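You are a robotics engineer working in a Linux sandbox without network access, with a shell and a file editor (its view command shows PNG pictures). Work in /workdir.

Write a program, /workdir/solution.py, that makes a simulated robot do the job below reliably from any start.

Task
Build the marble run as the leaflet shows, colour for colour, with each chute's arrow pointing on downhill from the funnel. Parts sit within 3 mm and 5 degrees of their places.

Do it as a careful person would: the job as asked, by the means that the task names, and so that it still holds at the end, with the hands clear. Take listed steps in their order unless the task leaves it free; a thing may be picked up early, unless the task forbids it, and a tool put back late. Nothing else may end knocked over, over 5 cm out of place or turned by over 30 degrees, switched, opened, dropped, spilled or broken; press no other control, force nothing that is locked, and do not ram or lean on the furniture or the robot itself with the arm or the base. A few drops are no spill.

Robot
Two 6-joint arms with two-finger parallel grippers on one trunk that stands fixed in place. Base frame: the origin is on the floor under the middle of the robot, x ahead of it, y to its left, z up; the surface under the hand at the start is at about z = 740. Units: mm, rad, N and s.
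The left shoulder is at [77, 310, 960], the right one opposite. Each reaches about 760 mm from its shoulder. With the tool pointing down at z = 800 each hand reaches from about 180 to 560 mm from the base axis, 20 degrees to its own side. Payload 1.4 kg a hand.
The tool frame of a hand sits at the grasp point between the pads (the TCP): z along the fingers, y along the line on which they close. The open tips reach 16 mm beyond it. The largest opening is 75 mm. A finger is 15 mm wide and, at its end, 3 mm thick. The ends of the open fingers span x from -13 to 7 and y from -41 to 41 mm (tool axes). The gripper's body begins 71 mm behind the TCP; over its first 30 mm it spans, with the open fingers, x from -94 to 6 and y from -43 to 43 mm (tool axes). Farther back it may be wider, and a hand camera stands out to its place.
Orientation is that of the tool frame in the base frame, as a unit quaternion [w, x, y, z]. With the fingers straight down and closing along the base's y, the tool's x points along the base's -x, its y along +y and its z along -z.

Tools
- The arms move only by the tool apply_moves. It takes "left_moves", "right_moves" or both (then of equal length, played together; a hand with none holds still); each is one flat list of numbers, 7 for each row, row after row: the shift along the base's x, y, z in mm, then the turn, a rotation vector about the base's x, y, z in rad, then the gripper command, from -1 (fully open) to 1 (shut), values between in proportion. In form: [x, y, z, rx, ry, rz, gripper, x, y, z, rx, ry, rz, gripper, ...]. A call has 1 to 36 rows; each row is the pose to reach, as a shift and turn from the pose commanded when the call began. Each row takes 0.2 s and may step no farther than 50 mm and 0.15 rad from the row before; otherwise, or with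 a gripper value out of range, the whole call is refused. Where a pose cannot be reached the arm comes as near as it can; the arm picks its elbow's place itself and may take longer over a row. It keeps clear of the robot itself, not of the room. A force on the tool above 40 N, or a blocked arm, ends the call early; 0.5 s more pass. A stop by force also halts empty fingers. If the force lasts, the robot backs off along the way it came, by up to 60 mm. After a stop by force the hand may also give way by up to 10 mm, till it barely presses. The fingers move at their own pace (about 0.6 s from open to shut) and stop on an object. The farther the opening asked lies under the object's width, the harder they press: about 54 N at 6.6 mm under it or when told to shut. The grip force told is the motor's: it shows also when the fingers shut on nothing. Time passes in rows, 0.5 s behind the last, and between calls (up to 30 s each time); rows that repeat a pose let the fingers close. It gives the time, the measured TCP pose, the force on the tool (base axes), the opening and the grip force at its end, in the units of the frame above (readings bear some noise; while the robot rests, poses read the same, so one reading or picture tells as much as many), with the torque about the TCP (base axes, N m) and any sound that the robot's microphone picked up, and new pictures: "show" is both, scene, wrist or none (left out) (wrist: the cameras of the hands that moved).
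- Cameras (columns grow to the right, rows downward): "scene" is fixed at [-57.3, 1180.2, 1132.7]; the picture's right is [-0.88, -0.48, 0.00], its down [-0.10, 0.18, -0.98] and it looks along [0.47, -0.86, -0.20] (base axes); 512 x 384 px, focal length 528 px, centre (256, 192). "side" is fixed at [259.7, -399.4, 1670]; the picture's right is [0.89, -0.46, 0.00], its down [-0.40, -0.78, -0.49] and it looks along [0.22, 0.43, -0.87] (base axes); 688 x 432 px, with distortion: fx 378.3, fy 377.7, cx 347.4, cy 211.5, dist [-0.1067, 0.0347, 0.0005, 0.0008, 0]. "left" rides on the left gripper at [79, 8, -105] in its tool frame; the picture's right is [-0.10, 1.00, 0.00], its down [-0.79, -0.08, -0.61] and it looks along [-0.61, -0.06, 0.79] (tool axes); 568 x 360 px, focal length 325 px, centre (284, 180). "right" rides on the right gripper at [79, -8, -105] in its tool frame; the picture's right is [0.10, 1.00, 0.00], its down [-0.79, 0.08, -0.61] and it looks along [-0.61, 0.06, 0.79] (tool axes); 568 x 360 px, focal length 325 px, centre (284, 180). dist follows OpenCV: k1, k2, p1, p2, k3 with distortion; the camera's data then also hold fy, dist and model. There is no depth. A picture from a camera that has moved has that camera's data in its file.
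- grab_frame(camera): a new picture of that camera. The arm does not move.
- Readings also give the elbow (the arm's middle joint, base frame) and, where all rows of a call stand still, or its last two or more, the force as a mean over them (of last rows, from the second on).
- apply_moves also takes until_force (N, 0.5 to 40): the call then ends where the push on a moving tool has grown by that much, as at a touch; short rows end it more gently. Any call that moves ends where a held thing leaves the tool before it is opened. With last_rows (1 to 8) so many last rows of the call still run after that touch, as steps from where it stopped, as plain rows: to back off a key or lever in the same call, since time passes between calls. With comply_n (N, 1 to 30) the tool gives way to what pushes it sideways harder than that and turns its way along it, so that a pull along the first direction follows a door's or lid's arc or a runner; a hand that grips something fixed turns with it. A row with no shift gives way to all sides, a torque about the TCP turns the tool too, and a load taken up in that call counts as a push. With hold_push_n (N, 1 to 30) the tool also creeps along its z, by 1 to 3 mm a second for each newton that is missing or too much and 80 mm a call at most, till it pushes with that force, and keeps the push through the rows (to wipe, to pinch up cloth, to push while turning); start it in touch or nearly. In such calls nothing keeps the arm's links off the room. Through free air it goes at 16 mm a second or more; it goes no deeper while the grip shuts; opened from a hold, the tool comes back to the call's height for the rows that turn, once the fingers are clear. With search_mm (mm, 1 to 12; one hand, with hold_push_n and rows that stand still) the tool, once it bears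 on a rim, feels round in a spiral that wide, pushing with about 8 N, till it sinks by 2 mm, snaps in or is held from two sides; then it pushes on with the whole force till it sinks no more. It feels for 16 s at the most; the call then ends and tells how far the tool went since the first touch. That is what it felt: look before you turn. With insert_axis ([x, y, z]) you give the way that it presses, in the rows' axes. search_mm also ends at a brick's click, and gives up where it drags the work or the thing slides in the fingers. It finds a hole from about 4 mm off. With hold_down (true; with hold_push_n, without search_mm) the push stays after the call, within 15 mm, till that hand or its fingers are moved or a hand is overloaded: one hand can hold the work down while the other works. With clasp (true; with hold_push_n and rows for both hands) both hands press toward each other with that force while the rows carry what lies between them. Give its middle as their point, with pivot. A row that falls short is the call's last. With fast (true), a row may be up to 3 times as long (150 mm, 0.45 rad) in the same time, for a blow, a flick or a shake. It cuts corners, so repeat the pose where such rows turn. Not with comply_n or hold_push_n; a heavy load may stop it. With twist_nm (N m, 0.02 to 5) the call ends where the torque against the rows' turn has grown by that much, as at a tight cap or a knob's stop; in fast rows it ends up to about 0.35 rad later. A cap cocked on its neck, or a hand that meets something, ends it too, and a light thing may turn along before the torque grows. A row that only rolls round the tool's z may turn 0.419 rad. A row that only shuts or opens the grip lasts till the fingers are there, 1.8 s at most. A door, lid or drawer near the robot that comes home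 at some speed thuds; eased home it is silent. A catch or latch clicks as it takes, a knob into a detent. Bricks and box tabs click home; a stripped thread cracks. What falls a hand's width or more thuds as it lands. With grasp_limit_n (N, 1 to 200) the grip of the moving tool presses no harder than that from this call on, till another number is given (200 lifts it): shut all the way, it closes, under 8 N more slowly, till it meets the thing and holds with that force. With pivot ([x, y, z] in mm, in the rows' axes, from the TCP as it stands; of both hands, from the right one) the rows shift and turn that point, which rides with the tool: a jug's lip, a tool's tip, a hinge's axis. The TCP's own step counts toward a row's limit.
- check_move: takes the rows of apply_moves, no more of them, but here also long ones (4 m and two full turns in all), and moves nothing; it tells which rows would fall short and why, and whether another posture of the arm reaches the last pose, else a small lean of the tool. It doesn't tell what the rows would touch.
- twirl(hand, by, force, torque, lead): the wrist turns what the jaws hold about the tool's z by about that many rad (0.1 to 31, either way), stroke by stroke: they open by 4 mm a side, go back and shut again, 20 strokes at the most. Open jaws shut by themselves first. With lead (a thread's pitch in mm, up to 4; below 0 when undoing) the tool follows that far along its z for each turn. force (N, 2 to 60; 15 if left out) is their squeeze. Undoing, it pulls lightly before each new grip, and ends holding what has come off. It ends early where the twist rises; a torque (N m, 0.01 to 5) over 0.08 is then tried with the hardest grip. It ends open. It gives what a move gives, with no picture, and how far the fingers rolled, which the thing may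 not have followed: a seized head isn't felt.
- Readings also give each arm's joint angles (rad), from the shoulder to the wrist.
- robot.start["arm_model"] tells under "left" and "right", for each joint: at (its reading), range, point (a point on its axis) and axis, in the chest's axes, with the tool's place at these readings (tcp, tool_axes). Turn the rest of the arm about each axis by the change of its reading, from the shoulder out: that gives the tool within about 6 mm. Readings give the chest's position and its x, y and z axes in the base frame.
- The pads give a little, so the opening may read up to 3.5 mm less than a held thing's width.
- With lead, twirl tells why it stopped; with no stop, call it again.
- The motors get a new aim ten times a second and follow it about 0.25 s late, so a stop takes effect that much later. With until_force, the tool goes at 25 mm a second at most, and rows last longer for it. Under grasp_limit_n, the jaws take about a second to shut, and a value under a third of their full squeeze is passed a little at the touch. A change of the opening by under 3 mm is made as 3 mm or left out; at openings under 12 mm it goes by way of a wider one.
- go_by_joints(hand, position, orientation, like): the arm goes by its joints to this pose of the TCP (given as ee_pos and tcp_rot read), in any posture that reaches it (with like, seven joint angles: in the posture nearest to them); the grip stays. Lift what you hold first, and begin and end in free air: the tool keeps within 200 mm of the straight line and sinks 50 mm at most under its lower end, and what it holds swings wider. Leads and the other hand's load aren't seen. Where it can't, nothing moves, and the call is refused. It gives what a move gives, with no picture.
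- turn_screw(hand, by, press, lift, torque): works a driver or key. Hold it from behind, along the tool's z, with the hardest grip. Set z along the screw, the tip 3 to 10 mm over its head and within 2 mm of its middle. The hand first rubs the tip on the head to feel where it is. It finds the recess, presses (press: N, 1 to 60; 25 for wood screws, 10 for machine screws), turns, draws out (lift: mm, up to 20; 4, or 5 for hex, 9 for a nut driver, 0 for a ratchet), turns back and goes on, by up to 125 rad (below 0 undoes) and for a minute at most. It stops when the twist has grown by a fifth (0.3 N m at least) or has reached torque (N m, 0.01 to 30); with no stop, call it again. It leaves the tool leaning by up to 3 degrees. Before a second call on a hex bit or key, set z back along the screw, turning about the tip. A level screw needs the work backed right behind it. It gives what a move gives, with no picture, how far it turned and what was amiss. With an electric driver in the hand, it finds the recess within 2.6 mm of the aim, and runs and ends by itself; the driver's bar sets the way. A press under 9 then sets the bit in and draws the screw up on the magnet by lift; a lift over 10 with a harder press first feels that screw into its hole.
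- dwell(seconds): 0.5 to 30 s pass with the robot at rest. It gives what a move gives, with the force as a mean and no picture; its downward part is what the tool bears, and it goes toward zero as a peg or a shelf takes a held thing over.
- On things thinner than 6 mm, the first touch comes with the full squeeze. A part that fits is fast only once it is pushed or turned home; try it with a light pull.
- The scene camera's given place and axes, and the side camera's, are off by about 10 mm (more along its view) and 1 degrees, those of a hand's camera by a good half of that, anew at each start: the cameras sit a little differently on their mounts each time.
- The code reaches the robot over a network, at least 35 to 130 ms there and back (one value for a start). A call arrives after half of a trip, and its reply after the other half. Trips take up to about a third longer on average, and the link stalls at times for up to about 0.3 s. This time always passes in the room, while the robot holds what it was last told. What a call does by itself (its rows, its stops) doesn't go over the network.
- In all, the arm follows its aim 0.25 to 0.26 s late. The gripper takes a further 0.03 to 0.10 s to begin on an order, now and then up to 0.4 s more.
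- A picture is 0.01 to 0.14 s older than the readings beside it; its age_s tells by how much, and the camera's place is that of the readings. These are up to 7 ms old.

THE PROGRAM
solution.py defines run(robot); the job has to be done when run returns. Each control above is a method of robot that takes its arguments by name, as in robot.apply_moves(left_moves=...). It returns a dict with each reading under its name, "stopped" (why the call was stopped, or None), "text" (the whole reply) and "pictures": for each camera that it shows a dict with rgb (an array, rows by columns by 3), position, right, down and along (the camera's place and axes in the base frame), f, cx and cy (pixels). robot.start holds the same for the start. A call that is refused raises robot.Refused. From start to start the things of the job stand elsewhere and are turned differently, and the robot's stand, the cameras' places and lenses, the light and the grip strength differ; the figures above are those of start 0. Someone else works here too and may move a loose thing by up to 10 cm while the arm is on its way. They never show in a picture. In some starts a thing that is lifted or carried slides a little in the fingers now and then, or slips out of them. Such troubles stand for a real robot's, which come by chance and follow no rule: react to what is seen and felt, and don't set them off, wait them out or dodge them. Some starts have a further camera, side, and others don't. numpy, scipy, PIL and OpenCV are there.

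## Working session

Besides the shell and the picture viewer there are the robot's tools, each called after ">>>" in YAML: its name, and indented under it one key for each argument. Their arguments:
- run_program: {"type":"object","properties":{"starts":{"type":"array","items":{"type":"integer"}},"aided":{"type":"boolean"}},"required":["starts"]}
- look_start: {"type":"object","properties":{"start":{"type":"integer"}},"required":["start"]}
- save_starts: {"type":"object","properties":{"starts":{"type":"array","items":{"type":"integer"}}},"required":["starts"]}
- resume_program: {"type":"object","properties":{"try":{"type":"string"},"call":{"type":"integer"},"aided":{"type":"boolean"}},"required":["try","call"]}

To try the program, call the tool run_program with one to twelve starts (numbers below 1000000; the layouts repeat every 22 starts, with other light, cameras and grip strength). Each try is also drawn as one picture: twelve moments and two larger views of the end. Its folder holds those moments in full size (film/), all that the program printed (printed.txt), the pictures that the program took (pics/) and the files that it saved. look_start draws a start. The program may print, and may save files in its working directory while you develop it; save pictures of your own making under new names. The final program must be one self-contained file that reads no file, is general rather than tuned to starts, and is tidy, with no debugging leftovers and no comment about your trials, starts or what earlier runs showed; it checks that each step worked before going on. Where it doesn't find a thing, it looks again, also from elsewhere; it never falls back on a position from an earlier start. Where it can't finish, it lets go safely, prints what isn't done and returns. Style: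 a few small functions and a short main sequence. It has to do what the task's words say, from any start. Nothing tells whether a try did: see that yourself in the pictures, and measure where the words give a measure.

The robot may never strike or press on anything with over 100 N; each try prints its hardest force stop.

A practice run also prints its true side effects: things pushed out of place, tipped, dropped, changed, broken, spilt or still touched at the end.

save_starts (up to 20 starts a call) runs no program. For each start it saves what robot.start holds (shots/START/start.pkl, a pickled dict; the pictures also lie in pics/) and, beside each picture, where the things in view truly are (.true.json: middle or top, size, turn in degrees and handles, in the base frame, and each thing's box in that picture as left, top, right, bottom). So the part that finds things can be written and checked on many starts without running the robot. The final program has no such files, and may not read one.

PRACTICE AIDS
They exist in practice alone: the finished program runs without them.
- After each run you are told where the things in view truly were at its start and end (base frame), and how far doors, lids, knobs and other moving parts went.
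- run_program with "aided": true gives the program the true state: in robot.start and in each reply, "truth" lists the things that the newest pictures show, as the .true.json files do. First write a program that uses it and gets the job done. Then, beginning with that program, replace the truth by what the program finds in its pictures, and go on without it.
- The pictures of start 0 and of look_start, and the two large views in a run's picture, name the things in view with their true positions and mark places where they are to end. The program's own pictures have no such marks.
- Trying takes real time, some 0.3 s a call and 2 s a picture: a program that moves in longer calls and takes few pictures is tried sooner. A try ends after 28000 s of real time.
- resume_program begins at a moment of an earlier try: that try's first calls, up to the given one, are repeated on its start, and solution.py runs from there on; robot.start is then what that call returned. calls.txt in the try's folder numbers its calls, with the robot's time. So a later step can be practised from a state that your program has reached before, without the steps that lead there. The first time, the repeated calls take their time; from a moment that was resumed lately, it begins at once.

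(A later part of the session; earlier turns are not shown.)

```bash
cd /workdir && cat src/c_planning.py
```

```text
# ---------------------------------------------------------------- free room

CELL, ROOMY = 2.5, 40
# How far to either side the arms go at most: a wall may stand beside the table.
WIDTH = 585.0
ROOM_CORNER, ROOM_CELLS = np.array([200.0, -680.0, TABLE - 10]), np.array([280, 544, 136])


def pillars(kind, pose):
    """A thing as pillars that rise from the table: rows of x, y, top and radius."""
    drums = np.array(DRUMS[kind], float)
    level, slant = abs(pose[Z, Z]), norm(pose[:2, Z])
    middle, radius, half = moved(pose, drums[:, :3]), drums[:, 3], drums[:, 4]
    return np.c_[middle[:, :2], middle[:, Z] + half * level + radius * slant,
                 np.hypot(radius, half * slant)]


def pillar_distance(x, y, z, pillar):
    beside, above = np.hypot(x - pillar[0], y - pillar[1]) - pillar[3], z - pillar[2]
    outside = np.hypot(np.maximum(beside, 0), np.maximum(above, 0))
    return outside + np.minimum(np.maximum(beside, above), 0)


class Room:
    """The distance from any point to the table, to the things on it and to the sides."""

    def __init__(self, things):
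        x, y, z = (np.float32(corner + CELL * np.arange(count))
                   for corner, count in zip(ROOM_CORNER, ROOM_CELLS))
        self.cells = np.empty(ROOM_CELLS, np.int8)
        self.cells[:] = np.minimum(WIDTH - abs(y), ROOMY)[:, None]
        for thing in things:
            for pillar in pillars(thing.kind, thing.pose).astype(np.float32):
                reach = (pillar[3] + ROOMY) * np.array([-1, 1])
                i = slice(*np.searchsorted(x, pillar[X] + reach))
                j = slice(*np.searchsorted(y, pillar[Y] + reach))
                k = slice(np.searchsorted(z, pillar[Z] + ROOMY))
                distance = pillar_distance(x[i, None, None], y[j, None], z[k], pillar)
                self.cells[i, j, k] = np.minimum(self.cells[i, j, k], np.rint(distance))

    def from_things(self, points):
        index = np.clip(np.rint((points - ROOM_CORNER) / CELL).astype(int), 0, ROOM_CELLS - 1)
        return self.cells[index[..., X], index[..., Y], index[..., Z]].min(-1)

    def clearance(self, points):
        return np.minimum(self.from_things(points), points[..., Z].min(-1) - TABLE)


def part_points(kind):
    """Points on the outside of a part."""
    return np.vstack([lathe([(r, z - half), (r, z + half)], x, y)[::8]
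                      for x, y, z, r, half in DRUMS[kind]])


# ---------------------------------------------------------------- grasps and routes

# Where the pads close on each kind: the lines they meet at, the width there, the opening to come
# with, the top of that stretch and, with their costs, the heights the fingertips may come down to.
Hold = namedtuple("Hold", "lines width opening top depths")
HOLDS = {
    "column": Hold([(0, 0)], 35, 54, 58, {24: 0, 36: 0.3, 46: 2, 51: 6, 54: 30}),
    "turret": Hold([(0, 0)], 44, 62, 30, {15: 0, 20: 0.7, 23: 3, 26: 30}),
    "funnel": Hold([(0, -38), (0, 38)], 4, 24, 58, {50.5: 0}),
    "chute": Hold([(-55, 0), (55, 0)], 35, 54, 58, {28: 0, 38: 0.4, 45: 1}),
}
# The heights on its axis at which a part that has fallen over is taken.
WAISTS = {"column": {26: 0, 42: 0, 50: 2}, "turret": {26: 0}, "chute": {47: 0, 53: 3}}
HOVER, MOVE_COST, HOPELESS = 14.0, 8.0, 300.0
EASY_REACH, LONGEST_TOW = 628.0, 40.0
TIP, INWARD = FINGER[1:3].mean(0) * (1, 0, 1), np.array([-0.35, 0, -0.94])

# Ways to hold a part: the tool's poses in the part's frame, their costs and the hold they share.
Grasps = namedtuple("Grasps", "tools costs hold")
Leg = namedtuple("Leg", "cost part arm grasp hold start end place")


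def near_edge(points):
    """Grows from 0 as points come near the edge of the table, or beyond it."""
    return np.maximum(np.maximum(480 - points[..., X], abs(points[..., Y]) - 330), 0) / 50


def grasp_from_above(hold, line, turning, depth):
    x, y, _ = moved(turning, [TIP + INWARD * min(13, 0.6 * (hold.top - depth))])[0]
    lowest = moved(turning, FINGER[1:3])[:, Z].min()
    return shift((line[X] - x, line[Y] - y, depth - lowest)) @ turning


def skew_cost(line, heading):
    """A chute is held across its length: else a finger meets the trough, or a tube is unseen."""
    angle = np.degrees(np.arccos(-np.sign(line[X]) * np.cos(heading)))
    return np.interp(angle, (40, 50, 60, 90, 120, 130), (60, 2, 0, 0, 5, 25))


def standing_grasps(kind, headings):
    """The tool's poses on a part that stands, and their costs."""
    hold = HOLDS[kind]
    pitches = np.arange(10, 56, 9) if kind == "chute" else np.r_[10:46:7, 48:73:2]
    for line, heading, pitch, depth in product(hold.lines, headings, pitches, hold.depths):
        tool = grasp_from_above(hold, line, aim(heading, np.radians(pitch)), depth)
        skew = skew_cost(line, heading) if kind == "chute" else 0
        yield tool, hold.depths[depth] + ((pitch - 30) / 22) ** 2 + skew


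def lying_grasps(kind, headings):
    """The tool's poses all round a part that has fallen over, and their costs."""
    headings = [heading for heading in headings if kind != "chute" or abs(np.cos(heading)) < 0.4]
    pitches, lines, waists = np.radians(range(-170, 181, 10)), HOLDS[kind].lines, WAISTS[kind]
    for line, heading, pitch, waist, depth in product(lines, headings, pitches, waists, (8, 4)):
        tool = shift((*line, waist)) @ aim(heading, pitch) @ shift(-TIP - depth * INWARD)
        yield tool, waists[waist] + 4 - depth / 2


@lru_cache(None)
def grasps(kind, standing):
    headings = np.radians(np.arange(0, 360, 10)) if kind == "chute" else [0.0]
    options = standing_grasps if standing or kind == "funnel" else lying_grasps
    tools, costs = map(np.array, zip(*options(kind, headings)))
    free = clear_of_itself(kind, HOLDS[kind], tools)
    return Grasps(tools[free], costs[free], HOLDS[kind])


def clear_of_itself(kind, hold, tools):
    """Whether the hand touches the part nowhere but where it grips it."""
    mount, free = nominal_mount("left"), np.ones(len(tools), bool)
    hand = np.vstack([hand_points(mount, gap) for gap in (hold.width, hold.opening)])
    x, y, z = np.moveaxis(moved(tools, hand), -1, 0)
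    for centre_x, _, centre_z, radius, half in DRUMS[kind]:
        gripped = radius < 23 or hold.width < 5
        if kind == "chute":
            gripped = centre_x * tools[:, X, 3] >= 1500
        distance = pillar_distance(x, y, abs(z - centre_z), (centre_x, 0, half, radius)).min(1)
        free &= gripped | (distance >= (15 if abs(centre_x) > 50 else 4))
    return free


def tool_costs(arm, tools, opening, room, caution=1):
    """The cost of working with the tool in each of these poses; infinite where it can't."""
    margin, reach = np.minimum(arm.margins(tools), arm.margins(raised(tools, HOVER)))
    usable = margin > 0.04 * caution
    costs, tools = np.full(margin.shape, np.inf), tools[usable]
    q, hand = solve_joints(arm.side, tools), moved(tools, hand_points(arm.mount, opening))
    clearance = np.min([room.from_things(hand), 1.3 * (hand[..., Z].min(-1) - TABLE),
                        room.clearance(forearm_points(arm.side, q)) - 10], 0)
    crowding = np.where(clearance >= 3 * caution, (12 / np.maximum(clearance, 1.0)) ** 2, np.inf)
    sight = moved(tools, np.linspace(arm.mount[:3, 3], (0, 0, 0), 10)[1:7])
    tried = sum((norm(tools[:, :3, 3] - pose[:3, 3], axis=1) < 70)
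                & (tools[:, :3, Z] @ pose[:3, Z] > 0.985) for pose in arm.setbacks)
    posture = ((0.22 / margin[usable]) ** 1.5 + np.minimum((0.43 / reach[usable]) ** 4, 60)
               + (q[:, 4] / 0.6) ** 2 + (q[:, 5] / 1.5) ** 2)
    costs[usable] = crowding + posture + 6 * (room.from_things(sight) < 4) + 4 * tried
    return costs


class Stop:
    """A pose of a part, with the cost of each arm's holding it there by each grasp."""

    def __init__(self, kind, pose, ways, arms, room, place=None, turns=72):
        yaws = np.zeros(1) if kind == "chute" else np.arange(turns) * 2 * np.pi / turns
        self.pose, self.poses, self.place = pose, pose @ turn(Z, yaws), place
        costs = np.array([tool_costs(arm, self.poses[:, None] @ ways.tools, ways.hold.opening, room)
                          for arm in arms])
        self.costs, self.best = costs.min(1), costs.argmin(1)


class Mover:
    """Finds the ways to carry one part among the other things."""

    def __init__(self, part, arms, things):
        self.part, self.arms = part, arms
        self.room = Room([thing for thing in things if thing is not part])
        self.ways = grasps(part.kind, upright(part.pose))
        if part.carrier in arms:
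            self.arms, hold = [part.carrier], part.hold
            self.ways = Grasps(inverse(part.local)[None], np.zeros(1), hold)
        self.start = self.stop(part.pose)
        if part.carrier in arms:
            self.start.costs[:] = 0

    def stop(self, pose, place=None, turns=72):
        stop = Stop(self.part.kind, pose, self.ways, self.arms, self.room, place, turns)
        if place and self.room.from_things(moved(pose, FEET[place.kind] + (0, 0, SPIGOT + 8))) <= 0:
            stop.costs += np.inf
        return stop

    def leg(self, start, end):
        """The cheapest way to carry the part from one stop to another in one grasp."""
        costs = start.costs + end.costs + self.ways.costs + MOVE_COST + near_edge(end.pose[:3, 3])
        best = arm, grasp = np.unravel_index(np.argmin(costs), costs.shape)
        return Leg(costs[best], self.part, self.arms[arm], self.ways.tools[grasp], self.ways.hold,
                   start.poses[start.best[best]], end.poses[end.best[best]], end.place)

    def spots(self, attitude=np.eye(4), avoid=()):
        """Stops on the open table in front of the robot, clear of the points to avoid."""
        kind, stops = self.part.kind, []
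        yaws = np.arange(0, 360, 360 if kind != "chute" and upright(attitude) else 30)
        for yaw in np.radians(yaws):
            poses = (shift(grid(np.arange(430, 611, 30), np.arange(-390, 421, 30), (0,)))
                     @ turn(Z, yaw) @ on_table(kind, attitude @ shift((0, 0, -29))))
            points = moved(poses, part_points(kind))
            free = (self.room.from_things(points) >= 22) & (points[..., X].min(-1) > 385)
            for point in avoid:
                free &= norm(points[..., :2] - point[:2], axis=-1).min(-1) > 25
            chosen = poses[free][::free.sum() // (80 if len(yaws) == 1 else 16) + 1]
            stops += [self.stop(pose, None, 24) for pose in chosen]
        return stops

    def lying_spots(self, avoid=()):
        """Stops on the open table for the part on its side: on the one that is lower now."""
        sides = FALLEN[self.part.kind][:2 if self.part.kind == "chute" else 1]
        return self.spots(max(sides, key=lambda side: side[Z, :3] @ self.part.pose[Z, :3]), avoid)

    def best(self, routes):
        nowhere = self.leg(self.start, self.start)._replace(cost=np.inf)
        return min(routes, key=total, default=[nowhere])

    def aside(self, avoid=()):
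        """The cheapest legs that stand the part on the open table, turning it lying if need be."""
        spots = self.spots(avoid=avoid)
        legs = self.best([self.leg(self.start, spot)] for spot in spots)
        if upright(self.part.pose) or total(legs) < 4 * MOVE_COST:
            return legs
        return self.best([legs] + [[self.leg(self.start, middle), self.leg(middle, spot)]
                                   for middle in self.lying_spots(avoid) for spot in spots[::4]])

    def route(self, goal, place, perches=()):
        """The cheapest legs to a place, by way of the table or of another place if need be."""
        if not upright(self.part.pose):
            return self.aside()
        end = self.stop(goal, place)
        legs = [self.leg(self.start, end)]
        if total(legs) < 2.6 * MOVE_COST or np.isinf(self.start.costs.min() + end.costs.min()):
            return legs
        middles = self.spots() + [self.stop(*perch) for perch in perches]
        return self.best([legs] + [[self.leg(self.start, middle), self.leg(middle, end)]
                                   for middle in middles])


def total(legs):
    return min(sum(leg.cost for leg in legs), HOPELESS)


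def taken_up(leg):
    """Points of the room that the hand and the part take up at both ends of a leg."""
    hand = moved(leg.grasp, hand_points(leg.arm.mount, leg.hold.opening))
    loaded = np.vstack([hand, part_points(leg.part.kind)])
    return np.vstack([moved(leg.start, hand), moved(leg.end, loaded)])


def strain(base):
    """How far the farthest tower stands from the shoulder nearer to it."""
    towers = moved(base, [(*at, 0) for at in SOCKETS.values()])[:, :2]
    return np.min([norm(towers - shoulder(side)[:2], axis=1) for side in SIDES], 0).max()


def towed(base, hitch, pull):
    """The base's pose when one tower is pulled along: the opposite one trails behind it."""
    before = 2 * (hitch - base[:3, 3])
    angle = np.angle(complex(*(before + pull)[:2]) / complex(*before[:2]))
    return shift(hitch + pull * (1, 1, 0)) @ turn(Z, angle) @ shift(-hitch) @ base


class Planner:
    """Chooses the next leg."""

    def __init__(self, world):
        self.world, self.arms = world, world.arms

    def open_places(self):
        """The places still empty in the first step of the leaflet that isn't finished."""
        empty = ([place for place in step if not self.world.seated(place)] for step in LEAFLET)
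        return next((places for places in empty if places), [])

    def route(self, part, place, things):
        perches = [(self.world.goal(other), other) for other in self.open_places()
                   if other[:2] == place[:2] and other != place]
        return Mover(part, self.arms, things).route(self.world.goal(place), place, perches)

    def cost_later(self, part):
        """The cost of bringing a part to the last place of its kind, when the run has grown."""
        world = self.world
        last = world.empty_places(part.colour, part.kind)[-1]
        before, after = PLACES[:PLACES.index(last)], PLACES[PLACES.index(last):]
        things = [world.base] + [Thing(*place[:2], world.goal(place)) for place in before]
        things += [thing for thing in world.loose()
                   if any(place[:2] == (thing.colour, thing.kind) != last[:2] for place in after)]
        return total(Mover(part, self.arms, things).route(world.goal(last), last))

    def make_way(self, part, place, cost):
        """Legs that take a loose thing out of the way of a part, if that is worth it."""
        things = self.world.things
        loose = [thing for thing in self.world.loose() if thing is not part]
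        ideal = self.route(part, place, [thing for thing in things if thing not in loose])
        if total(ideal) > cost - 3 * MOVE_COST:
            return None
        needed = taken_up(ideal[0])
        blockers = sorted(loose, key=lambda thing: Room([thing]).from_things(needed))
        for thing in blockers[:3]:
            if Room([thing]).from_things(needed) < 10:
                legs = Mover(thing, self.arms, things).aside(needed[needed[:, Z] < TABLE + 80])
                if total(legs) + total(ideal) < cost:
                    return legs
        return None

    def legs_for(self, place):
        """The way to fill a place, with the part that would be hardest to bring later."""
        step = next(step for step in LEAFLET if place in step)
        parts = [part for part in self.world.parts(*place[:2])
                 if part.place is None or part.place in step[step.index(place):]]
        options = []
        for part in parts:
            legs = self.route(part, place, self.world.things)
            cost = total(legs) + (MOVE_COST if part.place else 0)
            if cost > 4.5 * MOVE_COST and (way := self.make_way(part, place, cost)):
                legs, cost = way, total(way) + 3 * MOVE_COST
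            if total(legs) < HOPELESS:
                spare = len(parts) > 1 and len(self.world.empty_places(*place[:2])) > 1
                later = self.cost_later(part) if spare and not part.place else 2 * MOVE_COST
                options.append((cost - 0.9 * later, legs))
        return min(options, key=lambda option: option[0], default=(0, None))[1]

    def next_leg(self):
        routes = (self.legs_for(place) for place in self.open_places())
        return next((legs[0] for legs in routes if legs), None)

    def pulls(self, part):
        """The legs that bring the base nearer by this column, through free room."""
        base, room = self.world.base.pose, Room(self.world.loose())
        mover = Mover(part, self.arms, self.world.things)
        leg = mover.leg(mover.start, mover.start)
        for pull in grid(range(-60, 1, 10), range(-40, 41, 10), (0,)):
            poses = np.array([towed(base, leg.start[:3, 3], share * pull) for share in (0.5, 1)])
            gain, end = strain(base) - strain(poses[-1]), shift(pull) @ leg.start
            if gain > 15 and near(poses[-1], base, LONGEST_TOW, 0.25):
                tools = (end @ leg.grasp)[None]
                cost = leg.cost + tool_costs(leg.arm, tools, leg.hold.opening, mover.room)[0]
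                if cost < HOPELESS and room.from_things(moved(poses, PLATE)).min() >= 12:
                    yield leg._replace(cost=cost + 0.1 * norm(pull) - gain, end=end)

    def towing(self):
        """A leg that pulls a far base a little nearer by a column that has nothing on it."""
        if strain(self.world.base.pose) <= EASY_REACH:
            return None
        built = [thing for thing in self.world.things if thing.place]
        heights = Counter(tower for part in built for tower in part.place.towers)
        handles = [part for part in built if heights[part.place.towers[0]] == 1]
        legs = (leg for part in handles for leg in self.pulls(part))
        return min(legs, key=lambda leg: leg.cost, default=None)

    def way_out(self, part):
        """A leg that gets rid of a held part: upright to the table if it can, else as it may."""
        mover = Mover(part, self.arms, self.world.things)
        stops = [mover.stop(self.world.goal(place), place) for place in self.open_places()
                 if place[:2] == (part.colour, part.kind)]
        stops += mover.spots() + mover.lying_spots()
        legs = (mover.leg(mover.start, stop) for stop in stops)
        return mover.best([leg._replace(cost=leg.cost + norm((leg.end - part.pose)[:3, 3]) / 100
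                                        + 30 * bool(leg.place) + 60 * (not upright(leg.end)))]
                          for leg in legs)[0]


# ---------------------------------------------------------------- ways through the air

def strides(path):
    return norm(np.diff(path, axis=0), axis=1)


def between(first, last):
    count = int(abs(last - first).max() / 0.025) + 2
    return np.linspace(first, last, count)


def climb(arm, pose, height, retreat):
    """Joint angles for rising from a pose, as upright as the reach allows, then drawing in."""
    bend = min(bend_of(arm.joints_for(pose)), 0.45)
    poses = shift(np.linspace((0, 0, 0), (0, 0, height), int(height / 8) + 1)) @ pose
    inward = (shoulder(arm.side) - pose[:3, 3]) * (1, 1, 0)
    drawn = shift(np.linspace((0, 0, 0), retreat * inward / norm(inward), retreat // 10 + 1))
    return arm.joints_for(np.concatenate([poses, drawn @ poses[-1]]), bend)


def clearances(arm, path, points, room):
    poses = arm.pose_at(path)
    return np.minimum(room.clearance(moved(poses, points)),
                      room.clearance(forearm_points(arm.side, solve_joints(arm.side, poses))))


def toil(arm, path, points, room, loaded):
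    """The length of a path, each stretch counting the more the closer it passes by something."""
    poses = arm.pose_at(path)
    steps = strides(poses[:, :3, 3]) + 60 * strides(path)
    low = moved(poses, points)[..., Z].min(-1) < TABLE + 72
    close = (ROOMY / np.clip(clearances(arm, path, points, room), 0.5, ROOMY)) ** 3
    return steps @ (1 + 6 * low + close + 3 * loaded * near_edge(poses[:, :3, 3]))[1:]


def way(arm, goal, points, room, loaded):
    """The joint angles on the best way to a pose: up, across and down."""
    ends, paths = (arm.pose, goal), []
    lowest = min(pose[Z, 3] for pose in ends)
    for lift, *retreats in product((0, 20, 40, 65, 95, 130, 170, 220, 280, 340), (0, 80), (0, 80)):
        up, down = (climb(arm, pose, max(lowest + lift - pose[Z, 3], 0), retreat)
                    for pose, retreat in zip(ends, retreats))
        paths.append(np.vstack([up, between(up[-1], down[-1]), down[::-1]]))
    return min(paths, key=lambda path: toil(arm, path, points, room, loaded))
```

```bash
cd /workdir && cat src/d_arm.py src/e_main.py
```

```text
# ---------------------------------------------------------------- moving an arm

SHOULDER, WRIST = 1, 3
# How far the joints' readings may be off.
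JOINT_ERROR = np.radians([0.6, 0.6, 0.6, 3.3, 1.2, 2.6])
# How far each joint trails its command going up and going down, and how that grows with the reach.
LAGS = np.array([[5.2, 5, 6.5, 11, 7, 5.5], [5.2, 4, 11, 11, 7, 5.5]]) / 1000
LAGS_BY_REACH = np.outer([18e-6, 30e-6], np.eye(6)[SHOULDER])
# The least step that each joint takes, and the step not worth taking.
LEAST_STEP, STILL = np.array([[4, 6, 6, 5, 5, 5], [2, 4, 4, 3, 3, 3]]) / 1000


class Trouble(Exception):
    """A step did not go as planned."""


class Arm:
    """One arm: its readings, the estimate of their error (a shift, and an angle for each joint)
    and its motions."""

    carrier = None

    def __init__(self, robot, side):
        self.robot, self.side, self.mount = robot, side, nominal_mount(side)
        self.calibrated = self.located = self.parked = False
        self.error, self.change = np.zeros(9), np.zeros(9)
        self.read(robot.start)
        self.command = self.last_look = self.reading
        self.grip, self.setbacks = -1.0, []

    def read(self, reply):
        """Takes the joint readings, refined by the finer reading of the tool's position."""
        s, self.angles = SIDES[self.side], reply[f"{self.side}_joint angles"]
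        q = np.delete(self.angles, 2) - np.pi / 2 * np.array([0, 0, 1, 1, 1, 0])
        q = q * (-s, 1, 1, 1, s, s)
        position = tool_pose(self.side, q)[:3, 3]
        rows = jacobian(self.side, q, position)[:3]
        missing = reply[f"{self.side}_ee_pos"] - position
        self.reading = q + rows.T @ np.linalg.solve(rows @ rows.T + 1e4 * np.eye(3), missing)
        self.gap = reply[f"{self.side}_finger_gap"]
        self.correct(0)

    def correct(self, change):
        self.error = self.error + change
        self.pose = self.pose_at(self.reading)

    def pose_at(self, q):
        return shift(self.error[:3]) @ tool_pose(self.side, q + self.error[3:])

    def readings_at(self, pose, least_bend=LEAST_BEND):
        return solve_joints(self.side, shift(-self.error[:3]) @ pose, least_bend) - self.error[3:]

    def joints_for(self, pose, least_bend=LEAST_BEND):
        """The readings at which the hand has a pose, or comes nearest without locking the elbow."""
        slack = bend_of(self.reading) ** 2 - bend_of(solve_joints(self.side, self.pose)) ** 2
        least_bend = max(least_bend, 0.15 + 0.8 * np.clip(slack, 0, 0.4))
        return np.clip(self.readings_at(pose, least_bend), LIMITS[0] + 0.02, LIMITS[1] - 0.02)

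    def margins(self, pose):
        """How far all joints stay from their limits, and how far the elbow from being straight."""
        real, read = solve_joints(self.side, pose), self.readings_at(pose)
        lost = 1.8 * np.maximum(bend_of(real) ** 2 - bend_of(read) ** 2, 0)
        reach = np.minimum(bend_of(real) - lost, bend_of(read)) - LEAST_BEND
        return np.min([leeway(real), leeway(read), reach], 0), reach

    def jacobian(self, point):
        return jacobian(self.side, self.reading + self.error[3:], point - self.error[:3])

    def motion(self):
        """The twist about the origin that each element of a correction gives the hand."""
        return np.hstack([np.eye(6, 3), self.jacobian(np.zeros(3))])

    def spread(self, q, level, turns):
        """The covariance of errors that shift the hand, or turn the joints about its place at q."""
        rows = jacobian(self.side, q, tool_pose(self.side, q)[:3, 3])[:3]
        modes = np.block([[level * np.eye(3), -rows * turns], [np.zeros((6, 3)), np.diag(turns)]])
        return modes @ modes.T

    def first_spread(self):
        usual = solve_joints(self.side, stance(self.side, 0, 400, 850, 0.1))
        return self.spread(usual, 3, JOINT_ERROR)

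    def drift(self):
        """The covariance by which the error may have changed since the last picture."""
        both, self.last_look = np.array([self.last_look, self.reading]), self.reading
        travel = norm(both[1] - both[0])
        level = 0.3 + 2 * min(travel, 0.8) + 3 * np.ptp(stretch(both))
        play = np.diag(np.r_[0, 0, 0, 1, 2, 1, 0, 0, 0] * 0.0015 * min(50 * travel, 1)) ** 2
        return play + self.spread(self.reading, level, np.full(6, 0.001 + 0.004 * min(travel, 1)))

    def anchor(self):
        """Makes the pose that is read the commanded one."""
        pose, self.command = tool_pose(self.side, self.reading), self.reading
        quaternion = np.roll(Rotation.from_matrix(pose[:3, :3]).as_quat(), 1)
        self.read(self.robot.go_by_joints(hand=self.side, position=pose[:3, 3].tolist(),
                                          orientation=quaternion.tolist(), like=list(self.angles)))

    def send(self, commands, **options):
        """Commands a row for each set of joint angles, and returns the reply."""
        commands = short_steps(self.side, np.vstack([self.command, np.clip(commands, *LIMITS)]))
        for rows in np.split(commands, range(34, len(commands), 34)):
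            origin = tool_pose(self.side, self.command)
            moves = [(*difference(pose, origin), self.grip) for pose in tool_pose(self.side, rows)]
            options[f"{self.side}_moves"] = np.ravel(moves).tolist()
            reply = self.robot.apply_moves(**options)
            self.read(reply)
            self.command = rows[-1]
            if reply["stopped"]:
                self.anchor()
                raise Trouble(reply["stopped"])
        return reply

    def picture(self):
        return self.send([self.command], show="wrist")["pictures"][self.side]["rgb"]

    def open(self, gap):
        self.grip = 1 - 2 * gap / 75
        self.send([self.command] * 3)

    def follow(self, path):
        """Runs through joint angles, each joint commanded ahead by what its friction holds back."""
        start, rows, self.parked = self.reading, [], False
        moving, way = abs(path - start).max(0) > STILL, np.zeros(6)
        for step, q in zip(np.diff(np.vstack([start, path]), axis=0), path):
            way = np.where(moving & (abs(step) > 4e-4), np.sign(step), way)
            reach = norm((tool_pose(self.side, q)[:3, 3] - shoulder(self.side))[:2])
            up, down = LAGS + reach * LAGS_BY_REACH
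            rows.append(q + (up - down) / 2 + way * (up + down) / 2)
        self.send(rows)

    def run(self, path, pace):
        """Follows a path at so many mm a row, easing in and out, and slower where it stretches."""
        path = np.vstack([self.reading, path])
        steps = strides(tool_pose(self.side, path)[:, :3, 3])
        done = np.cumsum(steps) - steps / 2
        pace = np.minimum(pace, np.sqrt(9 + 8 * np.minimum(done, steps.sum() - done)))
        rows = np.max([steps / pace, strides(path) / 0.09, 11 * abs(np.diff(stretch(path)))], 0)
        times = np.r_[0, np.cumsum(rows + 1e-6)]
        ticks = np.linspace(0, times[-1], int(times[-1]) + 2)[1:]
        self.follow(np.transpose([np.interp(ticks, times, angles) for angles in path.T]))

    def line(self, *poses, pace=8):
        """Moves the hand in straight lines through the poses."""
        path, start = [], self.pose
        for pose in poses:
            change = difference(pose, start)
            for share in np.linspace(0, 1, int(norm(change[:3]) / 3) + 3)[1:]:
                path.append(twist(share * change * (0, 0, 0, 1, 1, 1)) @ start)
                path[-1][:3, 3] = start[:3, 3] + share * change[:3]
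            start = pose
        self.run(self.joints_for(np.array(path)), pace)

    def misses(self, goal, points, weights):
        """How far points of the tool frame are from their goals, and how the joints move them."""
        here = moved(self.pose, points)
        rows = np.vstack([self.jacobian(point)[:3] for point in here]) * weights.reshape(-1, 1)
        return ((moved(goal, points) - here) * weights).ravel(), rows

    def nudge(self, error, rows):
        """Lessens an error by a step of as few joints as will do. Tells whether one would."""
        options = []
        for chosen in map(np.array, product((0, 1), repeat=6)):
            some = rows * chosen
            step = np.linalg.solve(some.T @ some + 400 * np.eye(6), some.T @ error)
            step = np.sign(step.round(6)) * np.maximum(abs(step), LEAST_STEP)
            scatter = norm(some * 0.4 * LEAST_STEP)
            options.append((np.hypot(norm(error - rows @ step), scatter), step))
        step = min(options, key=lambda option: option[0])[1]
        if step.any():
            self.follow(self.reading + np.array([step, step]))
        return step.any()

    def dip(self, point, depth):
        """Lowers a point by the shoulder alone, so that no other joint's friction comes in."""
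        angle = -depth / self.jacobian(point)[Z, SHOULDER]
        self.run([self.reading + angle * np.eye(6)[SHOULDER]], 3)


def short_steps(side, path):
    """The joint angles after the first, with more between them where a row would be too long."""
    poses = tool_pose(side, path)
    steps = np.array([difference(*pair) for pair in zip(poses[1:], poses)])
    counts = np.maximum(norm(steps[:, :3], axis=1) / 46, norm(steps[:, 3:], axis=1) / 0.135)
    return np.vstack([np.linspace(first, last, int(count) + 2)[1:]
                      for first, last, count in zip(path, path[1:], counts)])


def stretch(q):
    """Grows as the elbow straightens, and with it the arm's give, which takes time to settle."""
    return 1 / (bend_of(q) + 0.1)


def stance(side, heading, reach, height, pitch):
    """A pose of the hand by the arm's heading inward, its reach, its height and its pitch."""
    heading = -SIDES[side] * heading
    x, y, _ = shoulder(side)
    position = x + reach * np.cos(heading), y + reach * np.sin(heading), height
    return shift(position) @ aim(heading, pitch)


# ---------------------------------------------------------------- building

# Poses to look from: the arm's heading inward, its reach, the height and the pitch of the hand.
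OVERVIEWS = [(0.6, 400, 1010, 0.09), (0, 290, 1030, 0.09)]
FURTHER_VIEWS = [(0.3, 420, 1010, 0.3), (0.85, 330, 1030, 0), (-0.3, 380, 1000, 0.1),
                 (0.3, 300, 1000, -0.25), (0.15, 450, 980, 0.2), (0.6, 420, 1050, 0.4)]
INSPECTION, PARKING = (0.45, 400, 990, 0.55), (-0.5, 280, 1000, 0.1)
# How far beyond its hole a part is aimed as it enters and as it is pushed home: a foot that bears
# on something slides outward, most of all on a firm socket. Further tries aim farther and nearer,
# since the camera tells distance worst.
AIMS = {"socket": (-5.0, -1.0), "column": (-1.0, 0.0), "chute": (-0.3, -0.3),
        "turret": (-1.2, -1.6), "funnel": (-0.5, 0.6)}
TRIES = (0, 1.7, -1.7, 3.4, -3.4, 0)
ATTEMPTS, FAILURES_IN_A_ROW = 50, 7


def tips_height(pose):
    return moved(pose, both_fingers(FINGER[1:3], 50))[:, Z].min()


def top_of(part):
    return pillars(part.kind, part.pose)[:, Z].max()


def reachable(arm, tool, height):
    """The pose tool(height), or as much lower as the arm's reach asks."""
    heights = np.r_[np.arange(height, HOVER, -2), min(height, HOVER)]
    return tool(next((h for h in heights if arm.margins(tool(h))[0] > 0.06), heights[-1]))


class Builder:
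    """Carries the parts to their places, looking before and after each step."""

    def __init__(self, robot):
        self.robot, self.arms = robot, [Arm(robot, side) for side in SIDES]
        self.world = World(self.arms)
        self.planner, self.base_pulled = Planner(self.world), False

    def look(self, arm):
        view = View(arm, arm.picture())
        if self.has_dropped(arm):
            raise Trouble(f"the {self.load(arm)} has left the fingers")
        self.world.update(view)

    def load(self, arm):
        return next((thing for thing in self.world.things if thing.carrier is arm), None)

    def has_dropped(self, arm):
        part = self.load(arm)
        return part is not None and arm.gap < part.hold.width / 3

    def room(self, *without):
        return Room([thing for thing in self.world.things
                     if thing.carrier not in self.arms and thing not in without])

    def travel(self, arm, goal):
        """Takes the hand and its load to a pose through the air, the other arm out of the way."""
        for other in self.arms:
            if other is not arm and not other.parked:
                self.park(other)
        self.fly(arm, goal)

    def fly(self, arm, goal):
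        points, load, room = hand_points(arm.mount, arm.gap), self.load(arm), self.room()
        if load is not None:
            points = np.vstack([points, moved(load.local, part_points(load.kind))])
        path = way(arm, goal, points, room, load is not None)
        arm.run(path, np.clip(clearances(arm, path, points, room), 8, 32))

    def park(self, arm):
        self.fly(arm, stance(arm.side, *PARKING))
        arm.parked = True

    def rise(self, arm, level):
        """Lifts the fingertips above a level, or as far as the arm reaches."""
        start, height = arm.pose, level + 6 - tips_height(arm.pose)
        if height > 0:
            arm.line(reachable(arm, lambda lift: raised(start, lift), height))

    def look_from(self, arm, view):
        self.travel(arm, stance(arm.side, *view))
        if arm.grip < 1:
            arm.open(0)
        self.look(arm)

    def survey(self):
        """Takes a look at the whole table; at first also at how each camera sits on its hand."""
        for arm in self.arms:
            arm.anchor()
        for arm in self.arms:
            arm.open(0)
            self.travel(arm, stance(arm.side, *OVERVIEWS[0]))
            rgb, start = arm.picture(), self.robot.start
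            if not arm.calibrated:
                first = start[f"{arm.side}_finger_gap"], start["pictures"][arm.side]["rgb"]
                arm.mount, arm.calibrated = find_mount(arm.side, [first, (arm.gap, rgb)]), True
            self.world.update(View(arm, rgb))
            self.look_from(arm, OVERVIEWS[1])

    def search(self):
        """Looks from one place after another till the base and all the parts are found."""
        arms = sorted(self.arms, key=lambda arm: arm.parked)
        for views, arm in product((FURTHER_VIEWS[:2] + OVERVIEWS, FURTHER_VIEWS[2:]), arms):
            for view in views:
                if self.world.complete() and all(arm.located for arm in arms):
                    return
                self.look_from(arm, view)
            self.world.lost.update(STOCK)
        if self.world.base is None:
            raise Trouble("the base is not to be seen")

    def approach(self, leg, tool, height):
        """Comes to tool(height), looking first from where hand and load have room to be off."""
        arm, loaded = leg.arm, leg.part.carrier is leg.arm
        if not loaded:
            arm.open(leg.hold.opening)
        points = hand_points(arm.mount, arm.gap)
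        lookouts = height + np.arange(30 if loaded and leg.part.kind == "chute" else 0, 61, 10)
        for _ in range(4):
            stop, room = height, self.room()
            if not near(arm.pose, tool(height), 75, 0.15) or norm((arm.pose - tool(0))[:2, 3]) > 15:
                roomy = (h for h in lookouts if room.clearance(moved(tool(h), points)) >= 12)
                stop = next(roomy, height)
            self.travel(arm, reachable(arm, tool, stop))
            self.look(arm)
            if np.isinf(tool_costs(arm, tool(0)[None], leg.hold.opening, self.room(leg.part), 0)):
                raise Trouble(f"there is no room for the hand at the {leg.part}")
            if near(arm.pose, reachable(arm, tool, height), 14, 0.15):
                return
        raise Trouble(f"the hand does not get to the {leg.part}")

    def home_in(self, arm, misses, tolerance):
        """Looks and corrects till misses(), the errors and how the joints change them, is small."""
        for _ in range(4):
            self.look(arm)
            if norm(misses()[0]) < 1.3 * tolerance:
                return
            for nudges in range(4):
                if norm(misses()[0]) < tolerance or not arm.nudge(*misses()):
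                    break
            if not nudges:
                return

    def seize(self, leg):
        """Closes the fingers on a part. Returns the point of it that lies between the pads."""
        arm, part, hold, world, perch = leg.arm, leg.part, leg.hold, self.world, leg.part.place
        pads = moved(leg.grasp, [TIP + 8 * INWARD])[0]
        grip = (*min(hold.lines, key=lambda line: norm(line - pads[:2])), pads[Z])

        def tool(height=0.0):
            pose = turned_like(part.kind, part.pose, leg.start)
            if not (part in world.things and part.place == perch and near(pose, leg.start, 14, 0.2)):
                raise Trouble(f"the {part} is not where it was")
            return raised(pose @ leg.grasp, height)

        depth, count = top_of(part) - tips_height(tool()), len(world.things)
        depth = min(depth, 16) if part.kind == "turret" and upright(part.pose) else depth
        self.approach(leg, tool, depth + 18)
        if part.seen < world.pictures:
            arm.line(tool(depth + 6))
            self.look(arm)
        if part.seen < world.pictures:
            world.forget(part)
        if len(world.things) < count:
            raise Trouble("a part is not where it was")
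        arm.line(tool(depth + 6), tool(1))
        points, weights = moved(inverse(leg.grasp), [grip]), np.array([[1, 1, 0.6]])
        self.home_in(arm, lambda: arm.misses(tool(), points, weights), 1.4)
        if not near(arm.pose, tool(), 4.5, 0.12):
            raise Trouble(f"the hand does not get to the {part}")
        arm.open(0)
        if abs(arm.gap - hold.width) > 3.5:
            arm.open(hold.opening)
            raise Trouble(f"the fingers did not close on the {part}")
        return grip

    def pick(self, leg):
        """Grips a part and lifts it clear."""
        self.world.take(leg.part, leg.arm, leg.hold, self.seize(leg))
        leg.arm.line(raised(leg.arm.pose, HOVER + 4))
        self.look(leg.arm)

    def tow(self, leg):
        """Pulls the base along by a column that stands in it, and watches it follow."""
        arm, base = leg.arm, self.world.base
        self.seize(leg)
        start, self.base_pulled = arm.pose, True
        for pull in np.linspace(0, leg.end - leg.start, 4)[1:, :3, 3]:
            before = arm.pose
            arm.line(shift(pull) @ start, pace=5)
            expected = towed(base.pose, leg.part.pose[:3, 3], (arm.pose - before)[:3, 3])
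            self.world.put(base, expected, RESTING)
            self.look(arm)
        self.release(leg)

    def release(self, leg):
        """Opens the fingers, looks how the part stands and rises from it."""
        top = top_of(leg.part)
        leg.arm.open(leg.hold.opening)
        self.look(leg.arm)
        self.rise(leg.arm, top)

    def tool_for(self, leg, goal):
        """The hand's pose by the height of the held part above goal()."""
        kind, model = leg.part.kind, inverse(leg.grasp)

        def tool(height):
            held = turned_like(kind, leg.part.local, model)
            return raised(turned_like(kind, goal(), leg.end), height) @ inverse(held)
        return tool

    def set_down(self, leg):
        """Stands the held part on the table."""
        tool, leg.part.rim = self.tool_for(leg, lambda: leg.end), TABLE
        self.approach(leg, tool, 22)
        for depth in (1, 4):
            leg.arm.line(tool(-depth), pace=5)
            self.look(leg.arm)
            if leg.arm.pose[Z, 3] < tool(2)[Z, 3]:
                return

    def plug_in(self, leg):
        """Lines the held part up over its place and lowers it in, aiming anew where it sticks."""
        arm, part = leg.arm, leg.part
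        tool = self.tool_for(leg, lambda: self.world.goal(leg.place))
        self.approach(leg, tool, SPIGOT + 22)
        part.rim = leg.end[Z, 3] + SPIGOT
        outward = unit((leg.end[:3, 3] - shoulder(arm.side)) * (1, 1, 0))
        for farther in TRIES:
            entering, home = np.add(AIMS[part.kind if leg.place.storey else "socket"], farther)
            self.enter(arm, part, tool, shift(entering * outward))
            arm.line(shift(home * outward + (tool(-1.5) - arm.pose)[:3, 3]) @ arm.pose, pace=4)
            self.look(arm)
            feet = moved(inverse(self.world.goal(leg.place)) @ part.pose, FEET[part.kind])
            if feet[:, Z].max() < 5:
                return
            arm.line(reachable(arm, lambda lift: raised(arm.pose, lift), 16))
        raise Trouble(f"the {part} does not go down")

    def enter(self, arm, part, tool, aimed):
        """Brings the feet onto the arc on which the shoulder alone takes them into their holes."""
        feet = FEET[part.kind]
        weights = np.repeat([(1, 1, 0.7), (0.2, 0.2, 0)], len(feet), 0) / np.sqrt(len(feet))

        def misses():
            points = moved(part.local, np.vstack([feet, feet + (0, 0, 50)]))
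            error, rows = arm.misses(aimed @ tool(SPIGOT - 0.5), points, weights)
            arc = rows[:, SHOULDER] / norm(rows[:, SHOULDER])
            return error - arc * (arc @ error), rows - np.outer(arc, arc @ rows)

        slope = arm.jacobian(part.pose[:3, 3])[:3, SHOULDER]
        arm.line(shift(7 * slope / slope[Z]) @ aimed @ tool(SPIGOT))
        self.home_in(arm, misses, 0.75)
        arm.dip(part.pose[:3, 3], arm.pose[Z, 3] - tool(SPIGOT - 4)[Z, 3])

    def deliver(self, leg):
        """Puts the held part down at the end of a leg."""
        if leg.place:
            self.plug_in(leg)
        else:
            self.set_down(leg)
        self.world.let_go(leg.part, leg.place)
        self.release(leg)

    def carry(self, leg):
        """Moves a part. The pose in which that fails is noted, for another one to be tried."""
        try:
            self.pick(leg)
            self.deliver(leg)
        except Trouble:
            leg.arm.setbacks.append(leg.arm.pose)
            raise

    def free_hands(self):
        """After trouble: puts down what a hand still holds, and lifts the hand clear."""
        for arm in self.arms:
            part = self.load(arm)
            if self.has_dropped(arm):
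                self.world.forget(part)
            elif part is not None:
                self.deliver(self.planner.way_out(part))
            elif not arm.parked:
                if arm.grip == 1 and arm.gap > 2:
                    arm.open(min(arm.gap + 20, 75))
                self.rise(arm, TABLE + 70)

    def inspect(self):
        """Looks at the finished run with both cameras. Tells whether all is still in place."""
        for arm in sorted(self.arms, key=lambda arm: arm.parked):
            self.look_from(arm, INSPECTION)
        return not self.planner.open_places()

    def advance(self):
        """Takes the next step. A far base is pulled nearer before a chute covers its columns."""
        planner = self.planner
        due = planner.open_places() == LEAFLET[2] and not self.base_pulled
        if due and (leg := planner.towing()):
            self.tow(leg)
        elif leg := planner.next_leg():
            self.carry(leg)
        elif leg := planner.towing():
            self.tow(leg)
        else:
            raise Trouble("no part can be brought to its place")

    def build(self):
        failures = 0
        for _ in range(ATTEMPTS):
            try:
                if failures:
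                    self.free_hands()
                if failures > 1 or not all(arm.calibrated for arm in self.arms):
                    self.survey()
                self.search()
                if not self.planner.open_places() and self.inspect():
                    return
                self.advance()
                failures = 0
            except (Trouble, self.robot.Refused) as trouble:
                print("Trouble:", trouble)
                failures += 1
                if failures == FAILURES_IN_A_ROW:
                    return

    def withdraw(self):
        """Leaves the hands empty, open and clear of the table."""
        for _ in range(3):
            with suppress(Trouble, self.robot.Refused):
                if any(arm.grip == 1 and arm.gap > 2 or self.load(arm) for arm in self.arms):
                    self.free_hands()
                for arm in self.arms:
                    self.park(arm)
                break
        for arm in self.arms:
            with suppress(Trouble, self.robot.Refused):
                arm.open(75)


def run(robot):
    builder = Builder(robot)
    try:
        builder.build()
    finally:
        builder.withdraw()
    for place in PLACES:
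        if not builder.world.seated(place):
            towers = " and ".join(place.towers)
            print(f"Not done: the {place.colour} {place.kind} on the {towers} tower")
```

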